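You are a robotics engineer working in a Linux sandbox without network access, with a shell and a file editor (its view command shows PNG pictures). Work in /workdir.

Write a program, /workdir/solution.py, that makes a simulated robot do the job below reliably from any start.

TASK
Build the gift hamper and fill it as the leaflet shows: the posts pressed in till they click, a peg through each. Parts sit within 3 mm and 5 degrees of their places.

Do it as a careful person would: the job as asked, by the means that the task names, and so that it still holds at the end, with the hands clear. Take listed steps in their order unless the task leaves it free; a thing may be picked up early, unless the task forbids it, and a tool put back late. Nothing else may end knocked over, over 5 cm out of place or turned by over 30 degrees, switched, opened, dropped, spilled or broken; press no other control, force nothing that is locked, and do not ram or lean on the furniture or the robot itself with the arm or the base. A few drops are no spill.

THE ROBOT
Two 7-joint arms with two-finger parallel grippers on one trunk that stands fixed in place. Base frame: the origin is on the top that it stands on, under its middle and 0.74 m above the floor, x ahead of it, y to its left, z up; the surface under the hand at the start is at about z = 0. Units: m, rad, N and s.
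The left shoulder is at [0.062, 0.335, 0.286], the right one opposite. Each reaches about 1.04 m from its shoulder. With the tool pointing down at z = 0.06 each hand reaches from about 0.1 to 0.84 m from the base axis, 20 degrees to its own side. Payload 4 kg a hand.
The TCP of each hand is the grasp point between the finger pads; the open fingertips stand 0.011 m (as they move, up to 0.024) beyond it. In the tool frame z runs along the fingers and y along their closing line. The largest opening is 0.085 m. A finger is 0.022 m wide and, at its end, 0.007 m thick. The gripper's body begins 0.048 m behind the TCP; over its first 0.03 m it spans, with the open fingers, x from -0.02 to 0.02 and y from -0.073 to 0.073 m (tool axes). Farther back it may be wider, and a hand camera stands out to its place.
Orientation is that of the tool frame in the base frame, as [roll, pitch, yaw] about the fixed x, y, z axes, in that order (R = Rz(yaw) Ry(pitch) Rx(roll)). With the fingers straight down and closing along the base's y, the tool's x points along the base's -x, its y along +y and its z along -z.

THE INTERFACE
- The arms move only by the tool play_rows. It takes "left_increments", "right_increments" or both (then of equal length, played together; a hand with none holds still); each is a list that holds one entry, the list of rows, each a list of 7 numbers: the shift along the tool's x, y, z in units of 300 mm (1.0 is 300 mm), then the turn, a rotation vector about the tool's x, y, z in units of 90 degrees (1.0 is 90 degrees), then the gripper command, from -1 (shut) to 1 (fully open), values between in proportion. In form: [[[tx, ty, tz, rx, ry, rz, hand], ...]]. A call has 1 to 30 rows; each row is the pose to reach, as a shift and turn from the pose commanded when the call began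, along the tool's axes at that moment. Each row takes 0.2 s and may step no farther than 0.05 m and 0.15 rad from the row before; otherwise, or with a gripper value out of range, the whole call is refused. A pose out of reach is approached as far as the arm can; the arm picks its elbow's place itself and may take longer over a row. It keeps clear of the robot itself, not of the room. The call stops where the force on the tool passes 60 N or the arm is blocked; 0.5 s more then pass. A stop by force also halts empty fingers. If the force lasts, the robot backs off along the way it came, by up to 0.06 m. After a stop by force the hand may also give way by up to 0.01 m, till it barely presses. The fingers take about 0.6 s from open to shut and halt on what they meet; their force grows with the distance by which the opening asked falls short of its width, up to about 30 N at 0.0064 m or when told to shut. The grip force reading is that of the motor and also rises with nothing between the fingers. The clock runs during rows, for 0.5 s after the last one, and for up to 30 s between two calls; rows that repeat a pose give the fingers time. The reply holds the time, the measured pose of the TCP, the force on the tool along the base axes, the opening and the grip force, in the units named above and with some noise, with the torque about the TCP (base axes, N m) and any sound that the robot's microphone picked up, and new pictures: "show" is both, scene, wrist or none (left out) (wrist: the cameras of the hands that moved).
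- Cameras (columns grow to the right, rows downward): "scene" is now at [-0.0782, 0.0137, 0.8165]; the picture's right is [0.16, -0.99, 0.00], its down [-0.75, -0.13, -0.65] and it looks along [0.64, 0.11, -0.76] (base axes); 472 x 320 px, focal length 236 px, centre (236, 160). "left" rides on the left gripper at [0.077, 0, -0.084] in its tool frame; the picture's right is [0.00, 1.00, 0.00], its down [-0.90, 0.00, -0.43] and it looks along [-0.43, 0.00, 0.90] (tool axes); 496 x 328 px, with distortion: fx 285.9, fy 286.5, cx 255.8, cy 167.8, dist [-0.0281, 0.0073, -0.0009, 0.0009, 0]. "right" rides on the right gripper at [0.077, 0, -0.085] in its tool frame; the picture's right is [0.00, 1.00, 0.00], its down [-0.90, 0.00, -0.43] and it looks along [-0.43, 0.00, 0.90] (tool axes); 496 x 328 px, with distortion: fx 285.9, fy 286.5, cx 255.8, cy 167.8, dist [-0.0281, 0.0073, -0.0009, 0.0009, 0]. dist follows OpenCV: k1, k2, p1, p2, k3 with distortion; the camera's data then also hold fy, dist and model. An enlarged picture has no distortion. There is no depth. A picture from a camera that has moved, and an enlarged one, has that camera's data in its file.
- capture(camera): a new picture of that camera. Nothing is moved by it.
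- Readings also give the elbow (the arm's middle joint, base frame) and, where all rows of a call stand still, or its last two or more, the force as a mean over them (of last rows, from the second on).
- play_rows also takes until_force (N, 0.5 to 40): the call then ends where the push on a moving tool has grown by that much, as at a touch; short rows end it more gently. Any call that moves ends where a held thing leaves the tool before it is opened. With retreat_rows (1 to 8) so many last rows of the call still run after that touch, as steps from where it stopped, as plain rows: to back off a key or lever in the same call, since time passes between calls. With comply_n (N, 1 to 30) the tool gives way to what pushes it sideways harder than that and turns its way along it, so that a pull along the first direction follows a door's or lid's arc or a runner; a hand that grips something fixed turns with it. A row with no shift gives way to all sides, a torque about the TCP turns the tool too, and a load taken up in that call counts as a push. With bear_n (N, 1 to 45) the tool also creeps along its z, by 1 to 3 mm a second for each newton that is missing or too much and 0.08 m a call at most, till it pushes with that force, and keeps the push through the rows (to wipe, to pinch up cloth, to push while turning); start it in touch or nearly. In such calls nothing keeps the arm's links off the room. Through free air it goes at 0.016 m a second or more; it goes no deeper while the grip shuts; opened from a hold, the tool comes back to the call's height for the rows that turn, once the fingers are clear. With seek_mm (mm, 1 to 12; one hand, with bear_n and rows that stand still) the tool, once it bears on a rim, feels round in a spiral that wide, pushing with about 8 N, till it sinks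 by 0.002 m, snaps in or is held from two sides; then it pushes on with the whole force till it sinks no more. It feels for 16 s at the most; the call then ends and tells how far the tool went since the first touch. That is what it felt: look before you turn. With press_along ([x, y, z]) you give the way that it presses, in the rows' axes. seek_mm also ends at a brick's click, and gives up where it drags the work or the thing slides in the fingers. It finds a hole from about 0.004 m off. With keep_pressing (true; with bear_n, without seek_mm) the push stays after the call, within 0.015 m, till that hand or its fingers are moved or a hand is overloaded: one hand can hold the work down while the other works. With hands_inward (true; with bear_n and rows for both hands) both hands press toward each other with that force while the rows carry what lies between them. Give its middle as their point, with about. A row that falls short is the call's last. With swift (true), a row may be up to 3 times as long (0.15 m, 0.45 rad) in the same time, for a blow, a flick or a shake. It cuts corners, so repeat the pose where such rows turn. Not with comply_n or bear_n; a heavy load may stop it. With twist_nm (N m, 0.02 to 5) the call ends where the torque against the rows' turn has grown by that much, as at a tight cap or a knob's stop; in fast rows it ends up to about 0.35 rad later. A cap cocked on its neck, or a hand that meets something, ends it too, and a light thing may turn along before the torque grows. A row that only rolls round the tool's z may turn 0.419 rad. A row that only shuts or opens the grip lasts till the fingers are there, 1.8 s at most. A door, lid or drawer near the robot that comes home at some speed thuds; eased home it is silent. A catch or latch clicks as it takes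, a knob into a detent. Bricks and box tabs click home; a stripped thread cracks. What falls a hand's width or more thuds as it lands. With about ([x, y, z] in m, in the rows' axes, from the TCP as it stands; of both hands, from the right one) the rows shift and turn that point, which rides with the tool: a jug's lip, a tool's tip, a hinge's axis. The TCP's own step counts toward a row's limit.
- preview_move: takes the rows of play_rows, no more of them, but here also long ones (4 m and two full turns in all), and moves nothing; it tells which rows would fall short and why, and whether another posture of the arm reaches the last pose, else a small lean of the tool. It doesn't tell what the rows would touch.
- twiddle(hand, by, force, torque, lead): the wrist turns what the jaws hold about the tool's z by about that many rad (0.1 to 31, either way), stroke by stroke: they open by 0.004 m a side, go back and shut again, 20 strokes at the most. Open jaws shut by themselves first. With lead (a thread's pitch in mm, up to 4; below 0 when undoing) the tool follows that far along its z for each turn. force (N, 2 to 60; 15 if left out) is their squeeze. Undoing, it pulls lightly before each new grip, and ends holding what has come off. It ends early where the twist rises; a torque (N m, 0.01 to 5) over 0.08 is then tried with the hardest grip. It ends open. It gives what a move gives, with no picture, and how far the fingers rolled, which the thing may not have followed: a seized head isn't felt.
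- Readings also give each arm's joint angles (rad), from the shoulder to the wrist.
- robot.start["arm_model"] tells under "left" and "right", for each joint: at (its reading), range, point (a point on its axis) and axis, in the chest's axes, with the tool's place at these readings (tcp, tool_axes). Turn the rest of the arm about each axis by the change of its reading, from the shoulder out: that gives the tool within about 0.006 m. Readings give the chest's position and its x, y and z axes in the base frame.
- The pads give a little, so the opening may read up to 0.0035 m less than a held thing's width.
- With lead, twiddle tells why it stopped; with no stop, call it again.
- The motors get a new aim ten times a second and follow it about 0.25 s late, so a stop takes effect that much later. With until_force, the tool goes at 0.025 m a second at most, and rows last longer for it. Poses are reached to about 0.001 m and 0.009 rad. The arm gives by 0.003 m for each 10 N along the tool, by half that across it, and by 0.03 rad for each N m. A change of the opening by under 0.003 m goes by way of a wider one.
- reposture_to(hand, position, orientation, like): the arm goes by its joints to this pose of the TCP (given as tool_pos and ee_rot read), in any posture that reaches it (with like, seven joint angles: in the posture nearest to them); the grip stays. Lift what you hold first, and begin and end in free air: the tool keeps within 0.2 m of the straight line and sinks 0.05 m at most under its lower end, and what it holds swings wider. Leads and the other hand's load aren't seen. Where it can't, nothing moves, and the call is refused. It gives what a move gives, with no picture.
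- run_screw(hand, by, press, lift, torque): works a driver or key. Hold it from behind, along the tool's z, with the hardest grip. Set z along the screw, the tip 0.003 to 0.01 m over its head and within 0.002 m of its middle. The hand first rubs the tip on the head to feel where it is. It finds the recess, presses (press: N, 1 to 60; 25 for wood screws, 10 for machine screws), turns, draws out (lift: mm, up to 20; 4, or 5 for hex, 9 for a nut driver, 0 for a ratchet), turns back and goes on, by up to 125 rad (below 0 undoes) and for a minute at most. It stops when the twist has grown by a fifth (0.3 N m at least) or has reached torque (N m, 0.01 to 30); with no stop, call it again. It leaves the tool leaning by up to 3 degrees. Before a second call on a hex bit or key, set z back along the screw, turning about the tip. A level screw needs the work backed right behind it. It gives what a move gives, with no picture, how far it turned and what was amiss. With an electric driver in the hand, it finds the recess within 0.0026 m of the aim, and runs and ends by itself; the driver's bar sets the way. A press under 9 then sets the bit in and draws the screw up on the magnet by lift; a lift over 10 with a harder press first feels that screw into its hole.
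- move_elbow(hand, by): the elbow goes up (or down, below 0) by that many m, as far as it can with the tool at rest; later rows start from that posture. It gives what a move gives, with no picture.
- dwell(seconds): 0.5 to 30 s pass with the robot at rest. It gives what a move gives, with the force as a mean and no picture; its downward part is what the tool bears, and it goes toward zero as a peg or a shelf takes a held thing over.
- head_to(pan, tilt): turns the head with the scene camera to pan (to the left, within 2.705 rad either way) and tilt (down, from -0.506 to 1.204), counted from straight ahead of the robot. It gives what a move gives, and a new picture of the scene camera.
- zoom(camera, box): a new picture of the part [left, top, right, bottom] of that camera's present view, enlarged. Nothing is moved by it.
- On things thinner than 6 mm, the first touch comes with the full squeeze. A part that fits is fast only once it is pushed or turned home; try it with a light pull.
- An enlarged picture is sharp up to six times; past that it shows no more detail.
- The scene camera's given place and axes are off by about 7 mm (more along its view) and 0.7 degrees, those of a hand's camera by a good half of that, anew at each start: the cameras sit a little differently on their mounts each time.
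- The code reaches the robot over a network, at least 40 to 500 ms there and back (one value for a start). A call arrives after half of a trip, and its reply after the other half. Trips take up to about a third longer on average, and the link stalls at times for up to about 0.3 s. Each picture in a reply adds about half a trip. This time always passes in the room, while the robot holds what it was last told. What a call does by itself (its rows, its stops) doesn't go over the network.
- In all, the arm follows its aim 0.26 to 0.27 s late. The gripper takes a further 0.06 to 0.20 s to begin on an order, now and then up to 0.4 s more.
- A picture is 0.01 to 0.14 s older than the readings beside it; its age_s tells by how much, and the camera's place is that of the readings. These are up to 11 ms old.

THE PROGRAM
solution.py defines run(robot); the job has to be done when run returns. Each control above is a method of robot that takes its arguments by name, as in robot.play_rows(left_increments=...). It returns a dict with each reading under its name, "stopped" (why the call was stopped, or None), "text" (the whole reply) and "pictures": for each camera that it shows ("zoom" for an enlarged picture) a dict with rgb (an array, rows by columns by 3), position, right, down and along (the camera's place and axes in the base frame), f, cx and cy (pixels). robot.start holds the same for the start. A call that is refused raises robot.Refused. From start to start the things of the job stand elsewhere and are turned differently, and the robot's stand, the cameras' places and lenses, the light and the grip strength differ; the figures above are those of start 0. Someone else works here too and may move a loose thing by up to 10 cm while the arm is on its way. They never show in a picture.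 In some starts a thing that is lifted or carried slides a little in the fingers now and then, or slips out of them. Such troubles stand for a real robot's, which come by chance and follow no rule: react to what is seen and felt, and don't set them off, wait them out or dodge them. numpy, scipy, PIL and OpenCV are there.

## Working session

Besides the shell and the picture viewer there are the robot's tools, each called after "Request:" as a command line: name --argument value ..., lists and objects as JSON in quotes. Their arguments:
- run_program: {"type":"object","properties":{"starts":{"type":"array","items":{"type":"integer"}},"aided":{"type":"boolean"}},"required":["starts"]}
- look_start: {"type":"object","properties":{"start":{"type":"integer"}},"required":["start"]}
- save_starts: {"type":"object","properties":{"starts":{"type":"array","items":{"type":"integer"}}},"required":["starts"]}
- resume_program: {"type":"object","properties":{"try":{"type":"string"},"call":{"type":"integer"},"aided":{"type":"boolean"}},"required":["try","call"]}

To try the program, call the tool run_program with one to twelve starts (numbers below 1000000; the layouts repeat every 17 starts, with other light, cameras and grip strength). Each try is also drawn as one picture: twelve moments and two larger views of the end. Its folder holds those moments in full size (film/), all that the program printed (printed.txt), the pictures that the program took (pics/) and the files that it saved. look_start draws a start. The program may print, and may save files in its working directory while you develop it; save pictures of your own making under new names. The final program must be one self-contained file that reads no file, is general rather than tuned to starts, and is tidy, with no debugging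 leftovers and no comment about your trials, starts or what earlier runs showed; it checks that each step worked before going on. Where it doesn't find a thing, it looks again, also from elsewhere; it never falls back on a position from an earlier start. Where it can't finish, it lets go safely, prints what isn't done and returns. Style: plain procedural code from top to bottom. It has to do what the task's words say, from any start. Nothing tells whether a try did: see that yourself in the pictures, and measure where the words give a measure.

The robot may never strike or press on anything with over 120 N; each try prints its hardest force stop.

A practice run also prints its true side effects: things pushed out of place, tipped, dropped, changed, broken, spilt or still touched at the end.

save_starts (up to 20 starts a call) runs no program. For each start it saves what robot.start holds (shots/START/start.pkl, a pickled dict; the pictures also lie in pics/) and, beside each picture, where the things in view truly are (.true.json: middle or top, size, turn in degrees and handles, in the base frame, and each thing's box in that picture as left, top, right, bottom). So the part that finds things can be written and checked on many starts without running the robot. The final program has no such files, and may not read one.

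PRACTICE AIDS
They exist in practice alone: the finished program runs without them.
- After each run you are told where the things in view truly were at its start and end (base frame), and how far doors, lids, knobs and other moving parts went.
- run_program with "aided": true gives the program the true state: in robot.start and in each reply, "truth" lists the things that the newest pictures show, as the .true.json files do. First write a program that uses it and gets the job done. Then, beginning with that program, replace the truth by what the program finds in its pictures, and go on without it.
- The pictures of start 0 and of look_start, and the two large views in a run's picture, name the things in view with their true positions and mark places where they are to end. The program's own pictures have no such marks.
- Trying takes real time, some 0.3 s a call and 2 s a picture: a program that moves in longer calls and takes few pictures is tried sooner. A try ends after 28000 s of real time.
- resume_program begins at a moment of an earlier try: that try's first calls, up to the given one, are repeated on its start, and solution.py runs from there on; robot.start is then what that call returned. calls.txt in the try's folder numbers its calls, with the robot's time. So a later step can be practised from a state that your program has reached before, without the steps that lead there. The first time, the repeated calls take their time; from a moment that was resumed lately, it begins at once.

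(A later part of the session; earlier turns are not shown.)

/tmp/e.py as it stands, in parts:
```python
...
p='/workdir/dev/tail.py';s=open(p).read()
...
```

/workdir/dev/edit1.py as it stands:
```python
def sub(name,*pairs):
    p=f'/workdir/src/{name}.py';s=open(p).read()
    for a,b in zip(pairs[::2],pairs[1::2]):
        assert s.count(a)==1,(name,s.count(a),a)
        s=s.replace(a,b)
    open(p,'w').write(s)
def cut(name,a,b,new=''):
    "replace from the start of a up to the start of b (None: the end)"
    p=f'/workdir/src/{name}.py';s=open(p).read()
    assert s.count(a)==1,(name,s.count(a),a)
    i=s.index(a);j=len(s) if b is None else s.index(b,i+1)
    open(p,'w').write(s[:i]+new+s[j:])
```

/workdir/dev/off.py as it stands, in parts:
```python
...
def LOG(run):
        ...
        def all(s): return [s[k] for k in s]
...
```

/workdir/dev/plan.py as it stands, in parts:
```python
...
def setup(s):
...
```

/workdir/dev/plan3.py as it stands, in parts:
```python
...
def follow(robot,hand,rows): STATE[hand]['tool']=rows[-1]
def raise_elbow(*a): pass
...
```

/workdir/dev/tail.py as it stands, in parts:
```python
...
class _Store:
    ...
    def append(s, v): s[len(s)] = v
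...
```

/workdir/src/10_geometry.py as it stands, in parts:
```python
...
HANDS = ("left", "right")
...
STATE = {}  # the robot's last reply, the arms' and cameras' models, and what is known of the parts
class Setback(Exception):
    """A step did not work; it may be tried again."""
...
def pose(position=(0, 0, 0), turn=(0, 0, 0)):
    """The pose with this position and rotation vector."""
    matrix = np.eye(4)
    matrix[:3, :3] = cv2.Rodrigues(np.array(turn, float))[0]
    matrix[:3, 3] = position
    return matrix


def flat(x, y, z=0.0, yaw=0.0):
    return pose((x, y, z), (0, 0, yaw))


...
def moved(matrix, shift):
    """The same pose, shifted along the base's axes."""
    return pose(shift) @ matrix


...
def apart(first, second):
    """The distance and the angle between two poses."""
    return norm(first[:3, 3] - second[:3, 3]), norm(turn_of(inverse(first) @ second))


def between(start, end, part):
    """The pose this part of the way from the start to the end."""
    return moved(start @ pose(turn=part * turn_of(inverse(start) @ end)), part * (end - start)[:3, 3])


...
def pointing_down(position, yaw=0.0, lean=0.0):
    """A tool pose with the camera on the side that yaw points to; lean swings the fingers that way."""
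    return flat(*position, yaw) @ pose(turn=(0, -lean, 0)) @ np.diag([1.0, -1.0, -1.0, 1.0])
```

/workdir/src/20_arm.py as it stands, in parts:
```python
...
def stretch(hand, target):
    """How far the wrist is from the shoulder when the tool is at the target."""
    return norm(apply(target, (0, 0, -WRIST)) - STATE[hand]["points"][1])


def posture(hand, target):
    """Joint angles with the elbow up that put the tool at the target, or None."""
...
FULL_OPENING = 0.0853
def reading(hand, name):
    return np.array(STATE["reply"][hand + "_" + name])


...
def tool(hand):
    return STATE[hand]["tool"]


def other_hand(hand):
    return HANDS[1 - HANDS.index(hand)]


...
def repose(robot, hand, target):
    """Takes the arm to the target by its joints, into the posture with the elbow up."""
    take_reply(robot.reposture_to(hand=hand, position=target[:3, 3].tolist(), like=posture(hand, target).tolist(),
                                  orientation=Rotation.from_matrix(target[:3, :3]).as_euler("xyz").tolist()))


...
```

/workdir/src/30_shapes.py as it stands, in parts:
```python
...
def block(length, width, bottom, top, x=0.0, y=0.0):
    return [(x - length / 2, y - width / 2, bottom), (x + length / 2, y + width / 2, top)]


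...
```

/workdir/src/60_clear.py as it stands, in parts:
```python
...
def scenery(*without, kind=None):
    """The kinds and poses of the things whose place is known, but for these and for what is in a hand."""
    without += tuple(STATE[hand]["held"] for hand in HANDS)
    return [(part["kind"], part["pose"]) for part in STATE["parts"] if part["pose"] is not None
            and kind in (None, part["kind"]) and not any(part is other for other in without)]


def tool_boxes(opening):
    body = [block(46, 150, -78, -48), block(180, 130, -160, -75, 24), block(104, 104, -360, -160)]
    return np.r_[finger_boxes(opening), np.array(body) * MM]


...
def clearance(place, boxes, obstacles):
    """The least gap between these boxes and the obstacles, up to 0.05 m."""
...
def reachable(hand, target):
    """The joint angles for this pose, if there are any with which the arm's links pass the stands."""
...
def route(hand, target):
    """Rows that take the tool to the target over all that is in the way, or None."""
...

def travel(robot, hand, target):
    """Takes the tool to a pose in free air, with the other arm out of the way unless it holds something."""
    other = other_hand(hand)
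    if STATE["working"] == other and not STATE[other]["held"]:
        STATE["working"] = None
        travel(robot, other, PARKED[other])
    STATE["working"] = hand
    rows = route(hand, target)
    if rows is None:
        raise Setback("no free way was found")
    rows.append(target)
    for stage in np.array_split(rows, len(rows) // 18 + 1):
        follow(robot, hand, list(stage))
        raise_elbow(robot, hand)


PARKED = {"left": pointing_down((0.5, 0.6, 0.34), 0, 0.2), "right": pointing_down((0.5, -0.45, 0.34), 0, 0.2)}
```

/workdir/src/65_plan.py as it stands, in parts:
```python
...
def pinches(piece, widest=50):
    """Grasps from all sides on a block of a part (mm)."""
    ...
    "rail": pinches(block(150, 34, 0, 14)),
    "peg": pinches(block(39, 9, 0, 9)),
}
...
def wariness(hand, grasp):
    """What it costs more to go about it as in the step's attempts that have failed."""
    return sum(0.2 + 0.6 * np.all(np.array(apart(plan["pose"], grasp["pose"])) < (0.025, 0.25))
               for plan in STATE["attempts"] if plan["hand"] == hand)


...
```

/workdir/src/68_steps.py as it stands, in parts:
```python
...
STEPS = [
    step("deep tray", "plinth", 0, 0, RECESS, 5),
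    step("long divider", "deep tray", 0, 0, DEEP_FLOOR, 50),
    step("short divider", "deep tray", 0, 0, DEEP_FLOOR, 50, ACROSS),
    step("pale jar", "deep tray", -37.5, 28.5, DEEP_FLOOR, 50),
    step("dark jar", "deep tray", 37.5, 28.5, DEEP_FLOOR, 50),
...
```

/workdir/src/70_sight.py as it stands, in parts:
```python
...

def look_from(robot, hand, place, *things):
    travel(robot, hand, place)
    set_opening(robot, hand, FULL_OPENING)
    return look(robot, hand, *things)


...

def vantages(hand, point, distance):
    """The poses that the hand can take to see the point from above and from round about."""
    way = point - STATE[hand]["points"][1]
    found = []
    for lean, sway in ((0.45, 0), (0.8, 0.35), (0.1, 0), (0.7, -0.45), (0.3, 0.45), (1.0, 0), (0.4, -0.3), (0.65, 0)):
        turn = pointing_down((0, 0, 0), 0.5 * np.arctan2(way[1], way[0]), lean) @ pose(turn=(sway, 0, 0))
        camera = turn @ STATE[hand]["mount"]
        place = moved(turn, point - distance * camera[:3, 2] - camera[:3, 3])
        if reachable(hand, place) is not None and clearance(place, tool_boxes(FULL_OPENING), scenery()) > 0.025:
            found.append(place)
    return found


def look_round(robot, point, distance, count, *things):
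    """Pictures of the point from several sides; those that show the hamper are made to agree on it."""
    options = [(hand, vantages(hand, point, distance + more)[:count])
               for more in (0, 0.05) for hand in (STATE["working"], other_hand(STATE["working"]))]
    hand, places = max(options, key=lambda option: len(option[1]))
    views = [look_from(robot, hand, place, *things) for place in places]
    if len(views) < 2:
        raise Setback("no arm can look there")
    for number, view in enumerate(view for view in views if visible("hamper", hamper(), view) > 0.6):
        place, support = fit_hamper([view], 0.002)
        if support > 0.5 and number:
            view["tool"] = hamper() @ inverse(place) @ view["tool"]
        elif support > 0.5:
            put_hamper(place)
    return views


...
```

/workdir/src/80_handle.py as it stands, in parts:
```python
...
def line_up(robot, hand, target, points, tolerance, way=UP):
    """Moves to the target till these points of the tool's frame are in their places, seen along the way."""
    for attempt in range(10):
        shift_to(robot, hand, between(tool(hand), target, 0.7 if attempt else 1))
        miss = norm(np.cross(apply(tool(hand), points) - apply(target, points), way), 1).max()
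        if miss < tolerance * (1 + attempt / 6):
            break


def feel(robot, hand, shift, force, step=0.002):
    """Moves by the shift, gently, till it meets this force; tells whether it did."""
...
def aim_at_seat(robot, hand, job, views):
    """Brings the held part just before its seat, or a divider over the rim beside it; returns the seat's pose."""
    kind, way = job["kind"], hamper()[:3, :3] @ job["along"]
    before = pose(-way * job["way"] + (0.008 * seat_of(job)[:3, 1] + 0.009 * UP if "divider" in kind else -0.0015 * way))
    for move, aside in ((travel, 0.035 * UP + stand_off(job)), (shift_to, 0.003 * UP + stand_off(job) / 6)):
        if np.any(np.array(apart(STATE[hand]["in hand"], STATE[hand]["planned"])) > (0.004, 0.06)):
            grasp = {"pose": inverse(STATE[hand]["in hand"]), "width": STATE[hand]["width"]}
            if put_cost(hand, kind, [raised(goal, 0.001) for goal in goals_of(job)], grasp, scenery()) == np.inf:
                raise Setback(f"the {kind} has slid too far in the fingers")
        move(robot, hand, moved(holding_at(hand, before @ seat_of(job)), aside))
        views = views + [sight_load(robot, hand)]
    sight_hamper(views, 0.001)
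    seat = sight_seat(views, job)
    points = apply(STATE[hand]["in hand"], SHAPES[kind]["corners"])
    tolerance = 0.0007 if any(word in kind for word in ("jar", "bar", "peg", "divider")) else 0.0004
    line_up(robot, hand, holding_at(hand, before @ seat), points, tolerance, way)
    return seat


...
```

```bash
cd /workdir && export OMP_NUM_THREADS=1 OPENBLAS_NUM_THREADS=1; cat > dev/t29.py <<'E'
# the moves in which the elbow swings far
exec(open('/workdir/dev/off.py').read())
import re
for run in sys.argv[1:]:
  D=LOG(run);STATE.update(D['state']);calls=D['calls'].all() if hasattr(D['calls'],'all') else D['calls']
  ctx={};cur='';
  for l in open(f'/workdir/runs/{run}/log.txt'):
      if l.startswith('STEP'): st=l.split()[1]
      if l.startswith(' > '): cur=l.split()[1]
      m=re.match(r'   #\d+ t=(\d+)',l)
      if m: ctx[int(m.group(1))]=(st if 'st' in dir() else '-',cur)
  for h in HANDS:
    last=None
    for k,(name,kw,r) in enumerate(calls):
        if kw.get('hand')==h or h+'_increments' in kw:
            q=np.array(r[h+'_joint angles'])
            t=pose(r[h+'_tool_pos'],Rotation.from_euler('xyz',r[h+'_ee_rot']).as_rotvec());p=posture(h,t)
            if abs(q[2])>0.85 and name!='move_elbow' and last is not None and abs(last[0][2])<0.85:
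                print(run[-3:],h[0],k,ctx.get(round(r['time'])),np.round(r[h+'_tool_pos'],2),q[[2,4,5,6]].round(2),'plan',None if p is None else p[4:].round(2),'from',None if last[1] is None else last[1][4:].round(2))
            last=q,p
E
python3 dev/t29.py 020_start103 020_start110 020_start124 020_start126 020_start122 020_start111 2>&1 | cut -c1-170
```

```text
103 l 171 ('5', 'look_round') [0.5  0.14 0.14] [-1.35 -1.   -0.49  1.5 ] plan [-2.    0.63  2.27] from [-1.04  0.81  1.07]
103 r 407 ('13', 'look_round') [0.47 0.04 0.23] [-1.15 -0.99 -0.47  1.03] plan [-2.53  0.27  2.37] from [-1.17  0.51  0.91]
103 r 409 ('13', 'look_round') [0.4  0.26 0.32] [-1.18  0.12  0.5   0.05] plan [-1.2   0.88  0.94] from [-2.54  0.27  2.37]
110 l 246 ('7', 'look_round') [0.49 0.19 0.2 ] [-1.21 -0.8  -0.04  1.21] plan [-1.64  0.63  1.96] from [ 0.02  1.07 -0.22]
110 l 309 ('8', 'look_round') [0.49 0.16 0.19] [-1.18 -0.63 -0.06  1.  ] plan [-1.68  0.61  1.94] from [ 0.03  1.09 -0.25]
110 l 365 ('9', 'look_round') [0.49 0.21 0.19] [-1.23 -1.29 -0.03  1.74] plan [-1.6   0.65  1.96] from [ 0.01  1.05 -0.19]
110 l 411 ('11', 'look_round') [0.49 0.19 0.19] [-1.22 -0.85 -0.06  1.26] plan [-1.65  0.64  1.97] from [ 0.02  1.08 -0.23]
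110 l 516 ('14', 'look_round') [0.45 0.01 0.2 ] [ 1.01  0.52  0.44 -1.35] plan [ 1.23  0.9  -1.95] from [ 0.31  0.58 -0.62]
110 r 478 ('13', 'look_round') [0.48 0.05 0.22] [-1.13 -1.01 -0.49  1.09] plan [-2.51  0.28  2.33] from [-1.16  0.51  0.89]
110 r 480 ('13', 'look_round') [0.41 0.28 0.32] [-1.25  0.29  0.59 -0.04] plan [-1.16  0.92  0.89] from [-2.51  0.27  2.34]
124 l 224 ('6', 'look_round') [0.5  0.22 0.15] [-1.22 -0.88 -0.24  1.44] plan [-1.82  0.68  2.22] from [ 0.02  0.94 -0.19]
124 l 226 ('7', 'overview') [0.5  0.09 0.18] [-1.44  0.66  0.82 -1.13] plan [-0.89  0.97  0.18] from [-1.82  0.68  2.22]
126 r 947 ('17', 'look_round') [ 0.47 -0.02  0.28] [-1.02 -0.64 -0.08  0.62] plan [-1.85  0.25  1.74] from [ 0.26  0.85 -0.59]
126 r 949 ('17', 'look_round') [0.44 0.15 0.33] [-1.38  0.52  0.79 -0.39] plan [-0.81  0.91  0.59] from [-1.82  0.25  1.72]
122 l 547 ('5', 'look_round') [0.49 0.05 0.14] [ 1.01  0.52  0.23 -1.41] plan [ 1.43  0.82 -2.18] from [ 0.36  0.4  -0.62]
122 l 573 ('6', 'look_round') [0.52 0.22 0.15] [-1.16 -0.82 -0.18  1.37] plan [-1.79  0.67  2.18] from [ 0.03  0.98 -0.19]
122 l 575 ('7', 'overview') [0.52 0.09 0.18] [-1.45  0.68  0.85 -1.23] plan [-0.87  0.98  0.06] from [-1.79  0.67  2.18]
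122 l 605 ('7', 'look_round') [0.49 0.18 0.19] [-1.26 -1.25 -0.12  1.67] plan [-1.65  0.62  1.95] from [ 0.02  1.08 -0.22]
122 l 874 ('10', 'look_round') [0.46 0.04 0.19] [ 0.96  0.7   0.4  -1.52] plan [ 1.29  0.87 -2.02] from [ 0.31  0.52 -0.59]
122 l 897 ('11', 'look_round') [0.49 0.18 0.19] [-1.21 -0.92 -0.06  1.32] plan [-1.66  0.62  1.95] from [ 0.02  1.08 -0.22]
122 l 1050 ('15', 'look_round') [0.49 0.26 0.2 ] [-0.96 -1.29  0.3   1.77] plan [-1.48  0.71  1.92] from [ 0.01  1.07 -0.13]
122 l 1225 ('18', 'look_round') [0.55 0.24 0.26] [-0.9  -0.83  0.4   1.15] plan [-1.23  0.71  1.49] from [ 0.01  1.34 -0.15]
122 r 1082 ('16', 'look_round') [0.45 0.25 0.34] [-1.42  0.67  0.83 -0.35] plan [-0.88  0.93  0.61] from [-1.88  0.18  1.7 ]
122 r 1105 ('17', 'look_round') [ 0.49 -0.03  0.28] [-1.09 -1.14 -0.1   1.15] plan [-1.75  0.26  1.66] from [ 0.24  0.85 -0.55]
122 r 1132 ('18', 'look_round') [ 0.75 -0.18  0.14] [ 1.03 -0.3   0.54 -0.44] plan [ 1.1   0.8  -1.38] from [-0.09  0.7   0.04]
122 r 1187 ('18', 'look_round') [ 0.76 -0.17  0.13] [ 1.02 -0.3   0.54 -0.44] plan [ 1.1   0.8  -1.37] from [-0.1   0.69  0.04]
122 r 1265 ('18', 'look_round') [ 0.73 -0.36  0.15] [ 0.92 -0.13  0.29 -0.4 ] plan [ 1.3   0.66 -1.52] from [-0.01  0.68  0.06]
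111 l 48 ('0', 'look_round') [0.5  0.2  0.15] [-1.06 -0.13 -0.15  0.63] plan [-1.84  0.66  2.21] from [ 0.03  0.98 -0.21]
111 l 88 ('1', 'press_on') [0.55 0.13 0.12] [ 1.01  2.37 -1.2  -2.94] plan [ 0.    0.97 -0.39] from [0.01 0.98 1.23]
111 l 90 ('1', 'press_on') [0.55 0.13 0.12] [ 2.04  1.58 -2.04 -3.06] plan [ 0.01  0.97 -0.84] from [ 0.    0.97 -0.39]
111 l 109 ('2', 'overview') [0.59 0.13 0.2 ] [ 0.95  2.48 -1.4  -3.  ] plan [-0.    1.24 -0.3 ] from [-0.83  0.99  0.83]
111 l 136 ('2', 'survey') [0.58 0.26 0.34] [ 1.17  2.7  -1.06 -2.92] plan [ 0.08  0.99 -0.21] from [-0.18  1.05  0.5 ]
111 l 140 ('2', 'look_round') [0.64 0.08 0.16] [ 1.41  2.1  -0.51 -3.03] plan [ 1.35  0.75 -1.8 ] from [ 0.13  0.65 -0.27]
111 l 154 ('2', 'survey') [0.6  0.12 0.25] [ 1.15  2.45 -1.19 -3.04] plan [ 0.13  1.03 -0.49] from [-0.03  0.95  0.12]
111 l 158 ('2', 'look_round') [0.64 0.09 0.16] [ 1.38  2.13 -0.47 -3.04] plan [ 1.36  0.74 -1.81] from [ 0.14  0.64 -0.28]
111 l 170 ('2', 'survey') [0.58 0.26 0.34] [ 1.31  2.6  -1.1  -2.82] plan [ 0.08  0.99 -0.19] from [-0.18  1.06  0.49]
111 l 174 ('2', 'look_round') [0.64 0.08 0.16] [ 1.37  2.13 -0.49 -3.06] plan [ 1.35  0.74 -1.8 ] from [ 0.14  0.63 -0.27]
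111 l 188 ('2', 'survey') [0.6  0.12 0.25] [ 1.18  2.44 -1.19 -3.02] plan [ 0.13  1.02 -0.49] from [-0.04  0.94  0.13]
111 l 192 ('2', 'look_round') [0.64 0.09 0.16] [ 1.38  2.12 -0.48 -3.04] plan [ 1.36  0.74 -1.81] from [ 0.13  0.63 -0.26]
111 l 204 ('2', 'survey') [0.58 0.26 0.34] [ 1.03  2.78 -1.04 -2.97] plan [ 0.08  0.99 -0.21] from [-0.19  1.05  0.51]
111 l 208 ('2', 'look_round') [0.64 0.08 0.16] [ 1.39  2.13 -0.5  -3.06] plan [ 1.34  0.74 -1.8 ] from [ 0.14  0.65 -0.27]
111 l 216 ('2', 'look_round') [ 0.68 -0.07  0.24] [ 1.06  2.33 -1.1  -3.06] plan [ 0.19  0.95 -0.43] from [-1.41  0.6   1.59]
111 l 298 ('2', 'look_round') [0.56 0.22 0.14] [-0.99 -0.06 -0.04  0.59] plan [-1.72  0.64  2.06] from [ 0.02  1.06 -0.16]
111 l 301 ('3', 'overview') [0.61 0.11 0.2 ] [ 1.22  2.25 -1.57 -3.06] plan [-0.    1.31 -0.43] from [-0.77  1.02  0.69]
111 l 330 ('3', 'survey') [0.58 0.26 0.34] [ 1.18  2.68 -1.07 -2.9 ] plan [ 0.08  0.99 -0.21] from [-0.18  1.06  0.5 ]
111 l 334 ('3', 'look_round') [0.57 0.28 0.16] [ 0.88  2.08  0.21 -2.68] plan [ 1.79  0.69 -2.28] from [-0.02  0.4   0.05]
111 l 338 ('3', 'look_round') [0.58 0.41 0.16] [-1.04 -0.02  0.25  0.73] plan [-1.35  0.77  1.86] from [0.   1.14 0.  ]
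111 l 414 ('3', 'look_round') [0.54 0.19 0.18] [-1.07 -0.81 -0.01  1.26] plan [-1.64  0.63  1.94] from [ 0.02  1.18 -0.2 ]
111 l 439 ('3', 'look_round') [0.53 0.18 0.18] [-1.1  -0.84 -0.05  1.28] plan [-1.68  0.62  1.96] from [ 0.02  1.15 -0.21]
111 l 461 ('3', 'look_round') [0.52 0.19 0.18] [-1.1  -0.28 -0.03  0.72] plan [-1.67  0.63  1.97] from [ 0.03  1.14 -0.22]
111 l 464 ('3', 'look_round') [0.55 0.04 0.2 ] [ 1.64  2.3  -1.36 -3.06] plan [ 0.58  1.21 -0.91] from [-0.49  0.93  0.46]
111 l 468 ('3', 'survey') [0.5  0.6  0.34] [ 0.92  2.61 -1.4  -2.17] plan [-0.13  1.29  0.65] from [ 0.19  1.25 -0.05]
111 l 476 ('3', 'survey') [0.6  0.12 0.25] [ 1.1   2.5  -1.18 -3.06] plan [ 0.12  1.03 -0.48] from [-0.03  0.92  0.13]
111 l 485 ('3', 'look_round') [0.55 0.04 0.19] [ 1.64  2.29 -1.36 -3.05] plan [ 0.58  1.2  -0.91] from [-0.51  0.92  0.48]
111 l 489 ('3', 'survey') [0.5  0.6  0.34] [ 0.92  2.62 -1.4  -2.17] plan [-0.12  1.29  0.65] from [ 0.2   1.25 -0.07]
111 l 495 ('3', 'survey') [0.58 0.26 0.34] [ 1.14  2.71 -1.08 -2.92] plan [ 0.08  1.01 -0.2 ] from [-0.19  1.04  0.51]
111 l 499 ('3', 'look_round') [0.6  0.1  0.21] [ 0.92  2.51 -1.3  -2.92] plan [ 0.02  1.16 -0.21] from [ 0.28  0.49 -0.5 ]
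111 l 503 ('3', 'look_round') [0.55 0.04 0.2 ] [ 1.64  2.3  -1.37 -3.06] plan [ 0.57  1.22 -0.9 ] from [-0.49  0.92  0.46]
```

```bash
cd /workdir && export OMP_NUM_THREADS=1 OPENBLAS_NUM_THREADS=1; cat > dev/t30.py <<'E'
# planned wrist angles of the working poses (not vantages)
exec(open('/workdir/dev/off.py').read())
import re,collections
S=collections.defaultdict(list);miss=[]
for run in sys.argv[1:]:
  D=LOG(run);STATE.update(D['state']);calls=D['calls'].all() if hasattr(D['calls'],'all') else D['calls']
  ctx={};cur='';st='-'
  for l in open(f'/workdir/runs/{run}/log.txt'):
      if l.startswith('STEP'): st=l.split()[1]
      if l.startswith(' > '): cur=l.split()[1]
      m=re.match(r'   #\d+ t=(\d+)',l)
      if m: ctx[int(m.group(1))]=(st,cur)
  for h in HANDS:
    for k,(name,kw,r) in enumerate(calls):
        if h+'_increments' in kw:
            c=ctx.get(round(r['time']),('-','look_round'))
            if c[1] not in ('let_go',): continue
            t=pose(r[h+'_tool_pos'],Rotation.from_euler('xyz',r[h+'_ee_rot']).as_rotvec());p=posture(h,t)
            if p is not None: S[int(c[0])].append(np.r_[p[4:6],r[h+'_joint angles'][2]])
        if h+'_increments' in kw: pass
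for s in sorted(S):
    a=np.array(S[s]);print(s,STEPS[s]['kind'],len(a),'max|j5|',np.abs(a[:,0]).max().round(2),'min j6',a[:,1].min().round(2),'j3',np.abs(a[:,2]).max())
E
python3 dev/t30.py 020_start103 020_start110 020_start124 020_start126 020_start122 019_start101 019_start102 019_start104 019_start105 019_start106 019_start107 019_start109 2>&1 | cut -c1-170; grep -n "def find_stands" -A25 src/*.py | cut -c1-160; grep -n '"stand"' src/30_shapes.py
```

```text
0 deep tray 24 max|j5| 0.01 min j6 0.76 j3 0.424
1 long divider 28 max|j5| 0.02 min j6 0.73 j3 0.428
2 short divider 24 max|j5| 0.02 min j6 0.74 j3 0.394
3 pale jar 25 max|j5| 0.01 min j6 0.75 j3 0.332
4 dark jar 24 max|j5| 0.02 min j6 0.69 j3 0.236
5 dark jar 24 max|j5| 0.11 min j6 0.67 j3 0.304
6 pale jar 24 max|j5| 0.06 min j6 0.63 j3 0.415
7 shallow tray 24 max|j5| 0.02 min j6 0.77 j3 0.428
8 plain divider 26 max|j5| 0.09 min j6 0.74 j3 0.302
9 plain divider 26 max|j5| 0.23 min j6 0.53 j3 0.279
10 red bar 24 max|j5| 0.05 min j6 0.76 j3 0.216
11 green bar 24 max|j5| 0.14 min j6 0.86 j3 0.408
12 blue bar 24 max|j5| 0.01 min j6 0.87 j3 0.169
13 lid 26 max|j5| 0.07 min j6 1.0 j3 0.293
14 post 50 max|j5| 1.83 min j6 0.43 j3 0.674
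15 post 36 max|j5| 1.44 min j6 0.47 j3 0.574
16 rail 32 max|j5| 1.3 min j6 0.21 j3 0.449
17 peg 20 max|j5| 0.01 min j6 0.78 j3 0.354
18 peg 32 max|j5| 0.14 min j6 0.5 j3 0.428
src/55_detect.py:98:def find_stands(view):
src/55_detect.py-99-    """The leaflets stand before the arms' shoulders, the left one facing the robot, the right one the parts."""
src/55_detect.py-100-    for middle in (flat(0.13, 0.35), flat(0.38, -0.16, 0, np.pi)):
src/55_detect.py-101-        fits = [fit("stand", middle @ flat(x, y, 0, yaw), [view], (0.015, 0.015, 0.004, 0.008, 0.008, 0.05))
src/55_detect.py-102-                for x in (-0.04, 0, 0.04) for y in (-0.04, 0, 0.04) for yaw in (-0.15, 0, 0.15)]
src/55_detect.py-103-        place = max(fits, key=lambda result: result[1])[0]
src/55_detect.py-104-        STATE["parts"].append(new_part("stand", flat(*place[:2, 3], 0, yaw_of(place))))
139:    "stand": leaflet_stand(),
```

```bash
cd /workdir && export OMP_NUM_THREADS=1 OPENBLAS_NUM_THREADS=1; cp -r src dev/src_bak_020; grep -n "^BENCH" src/*.py; cat > /tmp/e.py <<'E'
exec(open('/workdir/dev/edit1.py').read())
cut('70_sight','def vantages(','def look_round(','''def vantages(hand, point, distance):
    """The poses from which the hand sees the point from above and from round about, with its wrist at ease."""
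    way = point - STATE[hand]["points"][1]
    found = []
    for lean, spin in VANTAGES:
        turn = pointing_down((0, 0, 0), np.arctan2(way[1], way[0]), lean) @ flat(0, 0, 0, spin)
        camera = turn @ STATE[hand]["mount"]
        place = moved(turn, point - distance * camera[:3, 2] - camera[:3, 3])
        angles = reachable(hand, place)
        if (angles is not None and abs(angles[4]) < 0.7 and angles[5] > 0.33
                and clearance(place, tool_boxes(FULL_OPENING), scenery()) > 0.025):
            found.append(place)
    return found


''')
sub('70_sight','''

def look_from(''','''VANTAGES = ((0.45, 0), (0.15, 1.3), (0.15, -1.3), (0.85, 0), (0.1, 0), (0.5, -1.1), (0.5, 1.1),
            (0.85, 0.9), (0.85, -0.9), (-0.15, 0), (-0.15, -1.3), (-0.15, 1.3), (1.1, 0))  # the hand's lean and spin


def look_from(''')
cut('60_clear','def travel(','PARKED =','''def go(robot, hand, target):
    rows = route(hand, target)
    if rows is None:
        raise Setback("no free way was found")
    rows.append(target)
    for stage in np.array_split(rows, len(rows) // 18 + 1):
        follow(robot, hand, list(stage))
        raise_elbow(robot, hand)


def travel(robot, hand, target):
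    """Takes the tool to a pose in free air, with the other arm out of the way unless it holds something."""
    other = other_hand(hand)
    if STATE["working"] == other and not STATE[other]["held"]:
        go(robot, other, PARKED[other])
    STATE["working"] = hand
    if reading(hand, "joint angles")[5] < 0 and not STATE[hand]["held"]:  # the wrist has flipped over
        go(robot, hand, PARKED[hand])
        repose(robot, hand, PARKED[hand])
    go(robot, hand, target)
    if differ(tool(hand), target, 0.012, 0.06):
        raise Setback("the arm did not get there")


''')
sub('10_geometry','''def between(''','''def differ(first, second, distance, angle):
    return bool(np.any(np.array(apart(first, second)) > (distance, angle)))


def between(''')
sub('65_plan','np.all(np.array(apart(plan["pose"], grasp["pose"])) < (0.025, 0.25))','(not differ(plan["pose"], grasp["pose"], 0.025, 0.25))',
 'pinches(block(39, 9, 0, 9))','pinches(block(39, 9, 0, 9), 20)')
sub('80_handle','np.any(np.array(apart(STATE[hand]["in hand"], STATE[hand]["planned"])) > (0.004, 0.06))','differ(STATE[hand]["in hand"], STATE[hand]["planned"], 0.004, 0.06)',
'''        if miss < tolerance * (1 + attempt / 6):
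            break
''','''        if miss < tolerance * (1 + attempt / 6):
            break
    if miss > 0.003:
        raise Setback("the hand could not be lined up")
''')
E
python3 /tmp/e.py; cat > dev/t31.py <<'E'
exec(open('/workdir/dev/plan.py').read())
setup(0);STATE['parts']=[p for p in STATE['parts'] if p['kind']=='stand']
for z,d in ((0.01,0.27),(0.1,0.24),(0.17,0.24)):
  print(z,d)
  for x in np.arange(0.3,1.0,0.08):
    print(f'{x:.2f}',*[''.join('%x'%len(vantages(h,np.array([x,y,z]),d)) for h in HANDS) for y in np.arange(0.75,-0.6,-0.1)])
E
python3 dev/t31.py
```

```text
src/50_finding.py:10:BENCH = np.array([[0.33, -0.47], [0.88, 0.76]])  # the corners of the region that is searched
0.01 0.27
0.30 60 20 00 00 00 00 00 00 00 00 00 01 02 06
0.38 60 40 20 30 41 41 33 34 43 44 24 14 14 06
0.46 70 61 60 61 62 63 63 66 76 46 36 26 16 06
0.54 40 70 61 62 63 65 66 76 67 66 46 36 16 16
0.62 60 40 63 70 72 73 75 46 64 57 37 27 07 36
0.70 40 50 60 51 40 43 63 65 56 36 34 04 25 06
0.78 30 30 50 52 50 51 53 33 33 35 05 05 05 05
0.86 20 30 30 30 33 30 30 32 23 03 03 23 03 03
0.94 00 00 20 20 20 23 21 10 01 12 22 03 02 02
0.1 0.24
0.30 80 40 00 00 10 00 11 01 11 10 01 02 05 06
0.38 90 50 40 40 40 41 44 55 55 55 35 25 26 07
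0.46 90 80 71 71 72 74 75 99 99 69 57 37 28 39
0.54 60 90 93 90 93 93 96 96 69 69 39 39 09 39
0.62 50 60 80 92 92 93 84 66 66 49 39 29 39 08
0.70 30 50 60 63 60 62 63 53 35 36 26 06 36 06
0.78 30 30 30 50 53 50 42 33 33 24 05 35 05 03
0.86 10 20 30 30 30 33 30 32 23 03 33 03 03 03
0.94 30 00 00 20 21 20 13 02 30 31 02 02 02 00
0.17 0.24
0.30 90 70 50 41 41 42 57 45 66 65 35 15 26 09
0.38 90 80 60 61 62 74 75 89 88 68 57 37 29 29
0.46 60 90 92 90 93 94 96 98 89 69 49 39 19 39
0.54 60 61 93 93 92 93 95 86 68 59 39 29 39 39
0.62 50 60 60 63 80 73 63 65 56 36 36 17 36 06
0.70 30 40 50 63 63 62 53 53 35 36 26 36 36 15
0.78 20 30 30 30 33 33 32 33 33 13 33 33 03 03
0.86 30 20 30 30 30 33 33 21 12 33 33 03 03 03
0.94 30 30 30 20 10 10 33 33 33 32 01 01 01 03
```

```bash
cd /workdir && export OMP_NUM_THREADS=1 OPENBLAS_NUM_THREADS=1; cat > /tmp/t.py <<'E'
exec(open('/workdir/dev/plan.py').read())
setup(0);STATE['parts']=[p for p in STATE['parts'] if p['kind']=='stand']
for point in ([0.32,0.15,0.01],[0.38,0.45,0.01],[0.58,0.1,0.05]):
  point=np.array(point)
  for hand in HANDS[:1]:
    way = point - STATE[hand]["points"][1]
    for lean,spin in VANTAGES+((-0.4,0),(-0.4,1),(-0.4,-1)):
        turn = pointing_down((0, 0, 0), np.arctan2(way[1], way[0]), lean) @ flat(0, 0, 0, spin)
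        camera = turn @ STATE[hand]["mount"]
        place = moved(turn, point - 0.27 * camera[:3, 2] - camera[:3, 3])
        p=posture(hand,place)
        print(hand,lean,spin,place[:3,3].round(2),round(stretch(hand,place),2),None if p is None else p.round(2),reachable(hand,place) is not None,round(clearance(place, tool_boxes(FULL_OPENING), scenery()),3))
E
python3 /tmp/t.py; sed -n '/def leaflet_stand/,/^$/p' src/30_shapes.py
```

```text
left 0.45 0 [0.3  0.17 0.17] 0.23 None False -0.053
left 0.15 1.3 [0.29 0.12 0.17] 0.33 [0.76 0.11 0.   2.26 0.03 0.62 1.14] True -0.031
left 0.15 -1.3 [0.33 0.2  0.17] 0.32 [ 0.42  0.1   0.    2.28 -0.05  0.61 -1.06] True -0.033
left 0.85 0 [0.25 0.21 0.15] 0.07 None False -0.034
left 0.1 0 [0.35 0.14 0.17] 0.37 [ 0.59  0.2   0.    2.12 -0.01  0.72  0.04] True -0.023
left 0.5 -1.1 [0.29 0.22 0.16] 0.18 None False -0.065
left 0.5 1.1 [0.25 0.15 0.16] 0.19 None False -0.042
left 0.85 0.9 [0.22 0.18 0.14] 0.07 None False -0.037
left 0.85 -0.9 [0.26 0.24 0.13] 0.07 None False -0.062
left -0.15 0 [0.38 0.11 0.16] 0.47 [0.6  0.45 0.   1.79 0.   1.05 0.02] True 0.018
left -0.15 -1.3 [0.37 0.17 0.17] 0.44 [ 0.49  0.38  0.    1.89  0.02  1.02 -1.18] True 0.003
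left -0.15 1.3 [0.33 0.09 0.17] 0.45 [ 0.71  0.4   0.    1.87 -0.02  1.03  1.22] True -0.015
left 1.1 0 [0.22 0.23 0.12] 0.08 None False -0.031
left -0.4 0 [0.41 0.09 0.14] 0.56 [0.6  0.73 0.   1.43 0.01 1.38 0.02] True 0.031
left -0.4 1 [0.37 0.07 0.15] 0.55 [ 0.68  0.69  0.    1.48 -0.02  1.37  0.95] True 0.001
left -0.4 -1 [0.41 0.14 0.15] 0.54 [ 0.53  0.67  0.    1.51  0.04  1.36 -0.92] True 0.05
left 0.45 0 [0.35 0.44 0.17] 0.24 None False -0.053
left 0.15 1.3 [0.39 0.41 0.17] 0.35 [-0.22  0.17  0.    2.19  0.03  0.63  1.15] True -0.006
left 0.15 -1.3 [0.35 0.49 0.17] 0.34 [-0.53  0.15  0.    2.22 -0.05  0.62 -1.09] True -0.027
left 0.85 0 [0.29 0.42 0.15] 0.07 None False -0.053
left 0.1 0 [0.41 0.46 0.17] 0.39 [-0.38  0.25  0.    2.05 -0.    0.74  0.03] True 0.024
left 0.5 -1.1 [0.31 0.47 0.16] 0.2 None False -0.059
left 0.5 1.1 [0.34 0.4  0.16] 0.2 None False -0.068
left 0.85 0.9 [0.3  0.39 0.14] 0.07 None False -0.075
left 0.85 -0.9 [0.27 0.45 0.13] 0.07 None False -0.051
left -0.15 0 [0.44 0.48 0.16] 0.49 [-0.37  0.5   0.    1.7   0.    1.09  0.02] True 0.05
left -0.15 -1.3 [0.39 0.5  0.17] 0.46 [-0.47  0.43  0.    1.81  0.02  1.05 -1.19] True 0.027
left -0.15 1.3 [0.43 0.42 0.17] 0.47 [-0.26  0.45  0.    1.78 -0.02  1.06  1.22] True 0.05
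left 1.1 0 [0.26 0.41 0.12] 0.06 None False -0.034
left -0.4 0 [0.48 0.49 0.14] 0.58 [-0.37  0.78  0.    1.32  0.01  1.44  0.02] True 0.05
left -0.4 1 [0.48 0.45 0.15] 0.57 [-0.29  0.74  0.    1.38 -0.02  1.42  0.95] True 0.05
left -0.4 -1 [0.44 0.52 0.15] 0.56 [-0.43  0.72  0.    1.4   0.03  1.41 -0.93] True 0.05
left 0.45 0 [0.56 0.12 0.21] 0.45 [ 0.4   0.37  0.    1.83 -0.03  0.49  0.05] True 0.05
left 0.15 1.3 [0.56 0.06 0.21] 0.57 [0.49 0.57 0.   1.4  0.01 1.02 1.23] True 0.05
left 0.15 -1.3 [0.58 0.15 0.21] 0.56 [ 0.32  0.55  0.    1.44 -0.02  1.   -1.19] True 0.05
left 0.85 0 [0.5  0.14 0.19] 0.27 None False 0.029
left 0.1 0 [0.61 0.09 0.21] 0.61 [ 0.41  0.68  0.    1.18 -0.    1.18  0.02] True 0.05
left 0.5 -1.1 [0.54 0.16 0.2 ] 0.4 [ 0.29  0.32  0.    2.01 -0.21  0.33 -0.78] True 0.05
left 0.5 1.1 [0.51 0.09 0.2 ] 0.41 [0.51 0.32 0.   1.98 0.12 0.34 0.91] True 0.05
left 0.85 0.9 [0.48 0.11 0.18] 0.26 None False 0.002
left 0.85 -0.9 [0.5  0.18 0.17] 0.25 None False 0.01
left -0.15 0 [0.64 0.08 0.2 ] 0.72 [0.41 1.07 0.   0.43 0.   1.79 0.02] True 0.05
left -0.15 -1.3 [0.63 0.13 0.21] 0.69 [ 0.35  0.92  0.    0.74  0.01  1.64 -1.22] True 0.05
left -0.15 1.3 [0.6  0.04 0.21] 0.7 [ 0.48  0.95  0.    0.67 -0.01  1.67  1.25] True 0.05
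left 1.1 0 [0.47 0.16 0.16] 0.17 None False -0.061
left -0.4 0 [0.68 0.06 0.18] 0.81 None False 0.05
left -0.4 1 [0.65 0.03 0.19] 0.8 None False 0.05
left -0.4 -1 [0.67 0.1  0.19] 0.79 None False 0.05
def leaflet_stand():
    """A board that leans back from its foot, on a base plate."""
    foot, top, back = ([(x, y, z) for y in (-213, 213)] for x, z in ((0, 3), (150, 262), (195, 3)))
    lines = [foot, top, back, *zip(foot, top), *zip(foot, back)]
    steps = [[(0.57 * z - 10, -225, z), (160, 225, z + 38)] for z in range(0, 266, 38)]
    return shape("white", fill=steps + [block(215, 450, 0, 4, 97)], spacing=8,
                 lines=[np.array([a, b, (0, 0, 0)]) for a, b in lines])
```

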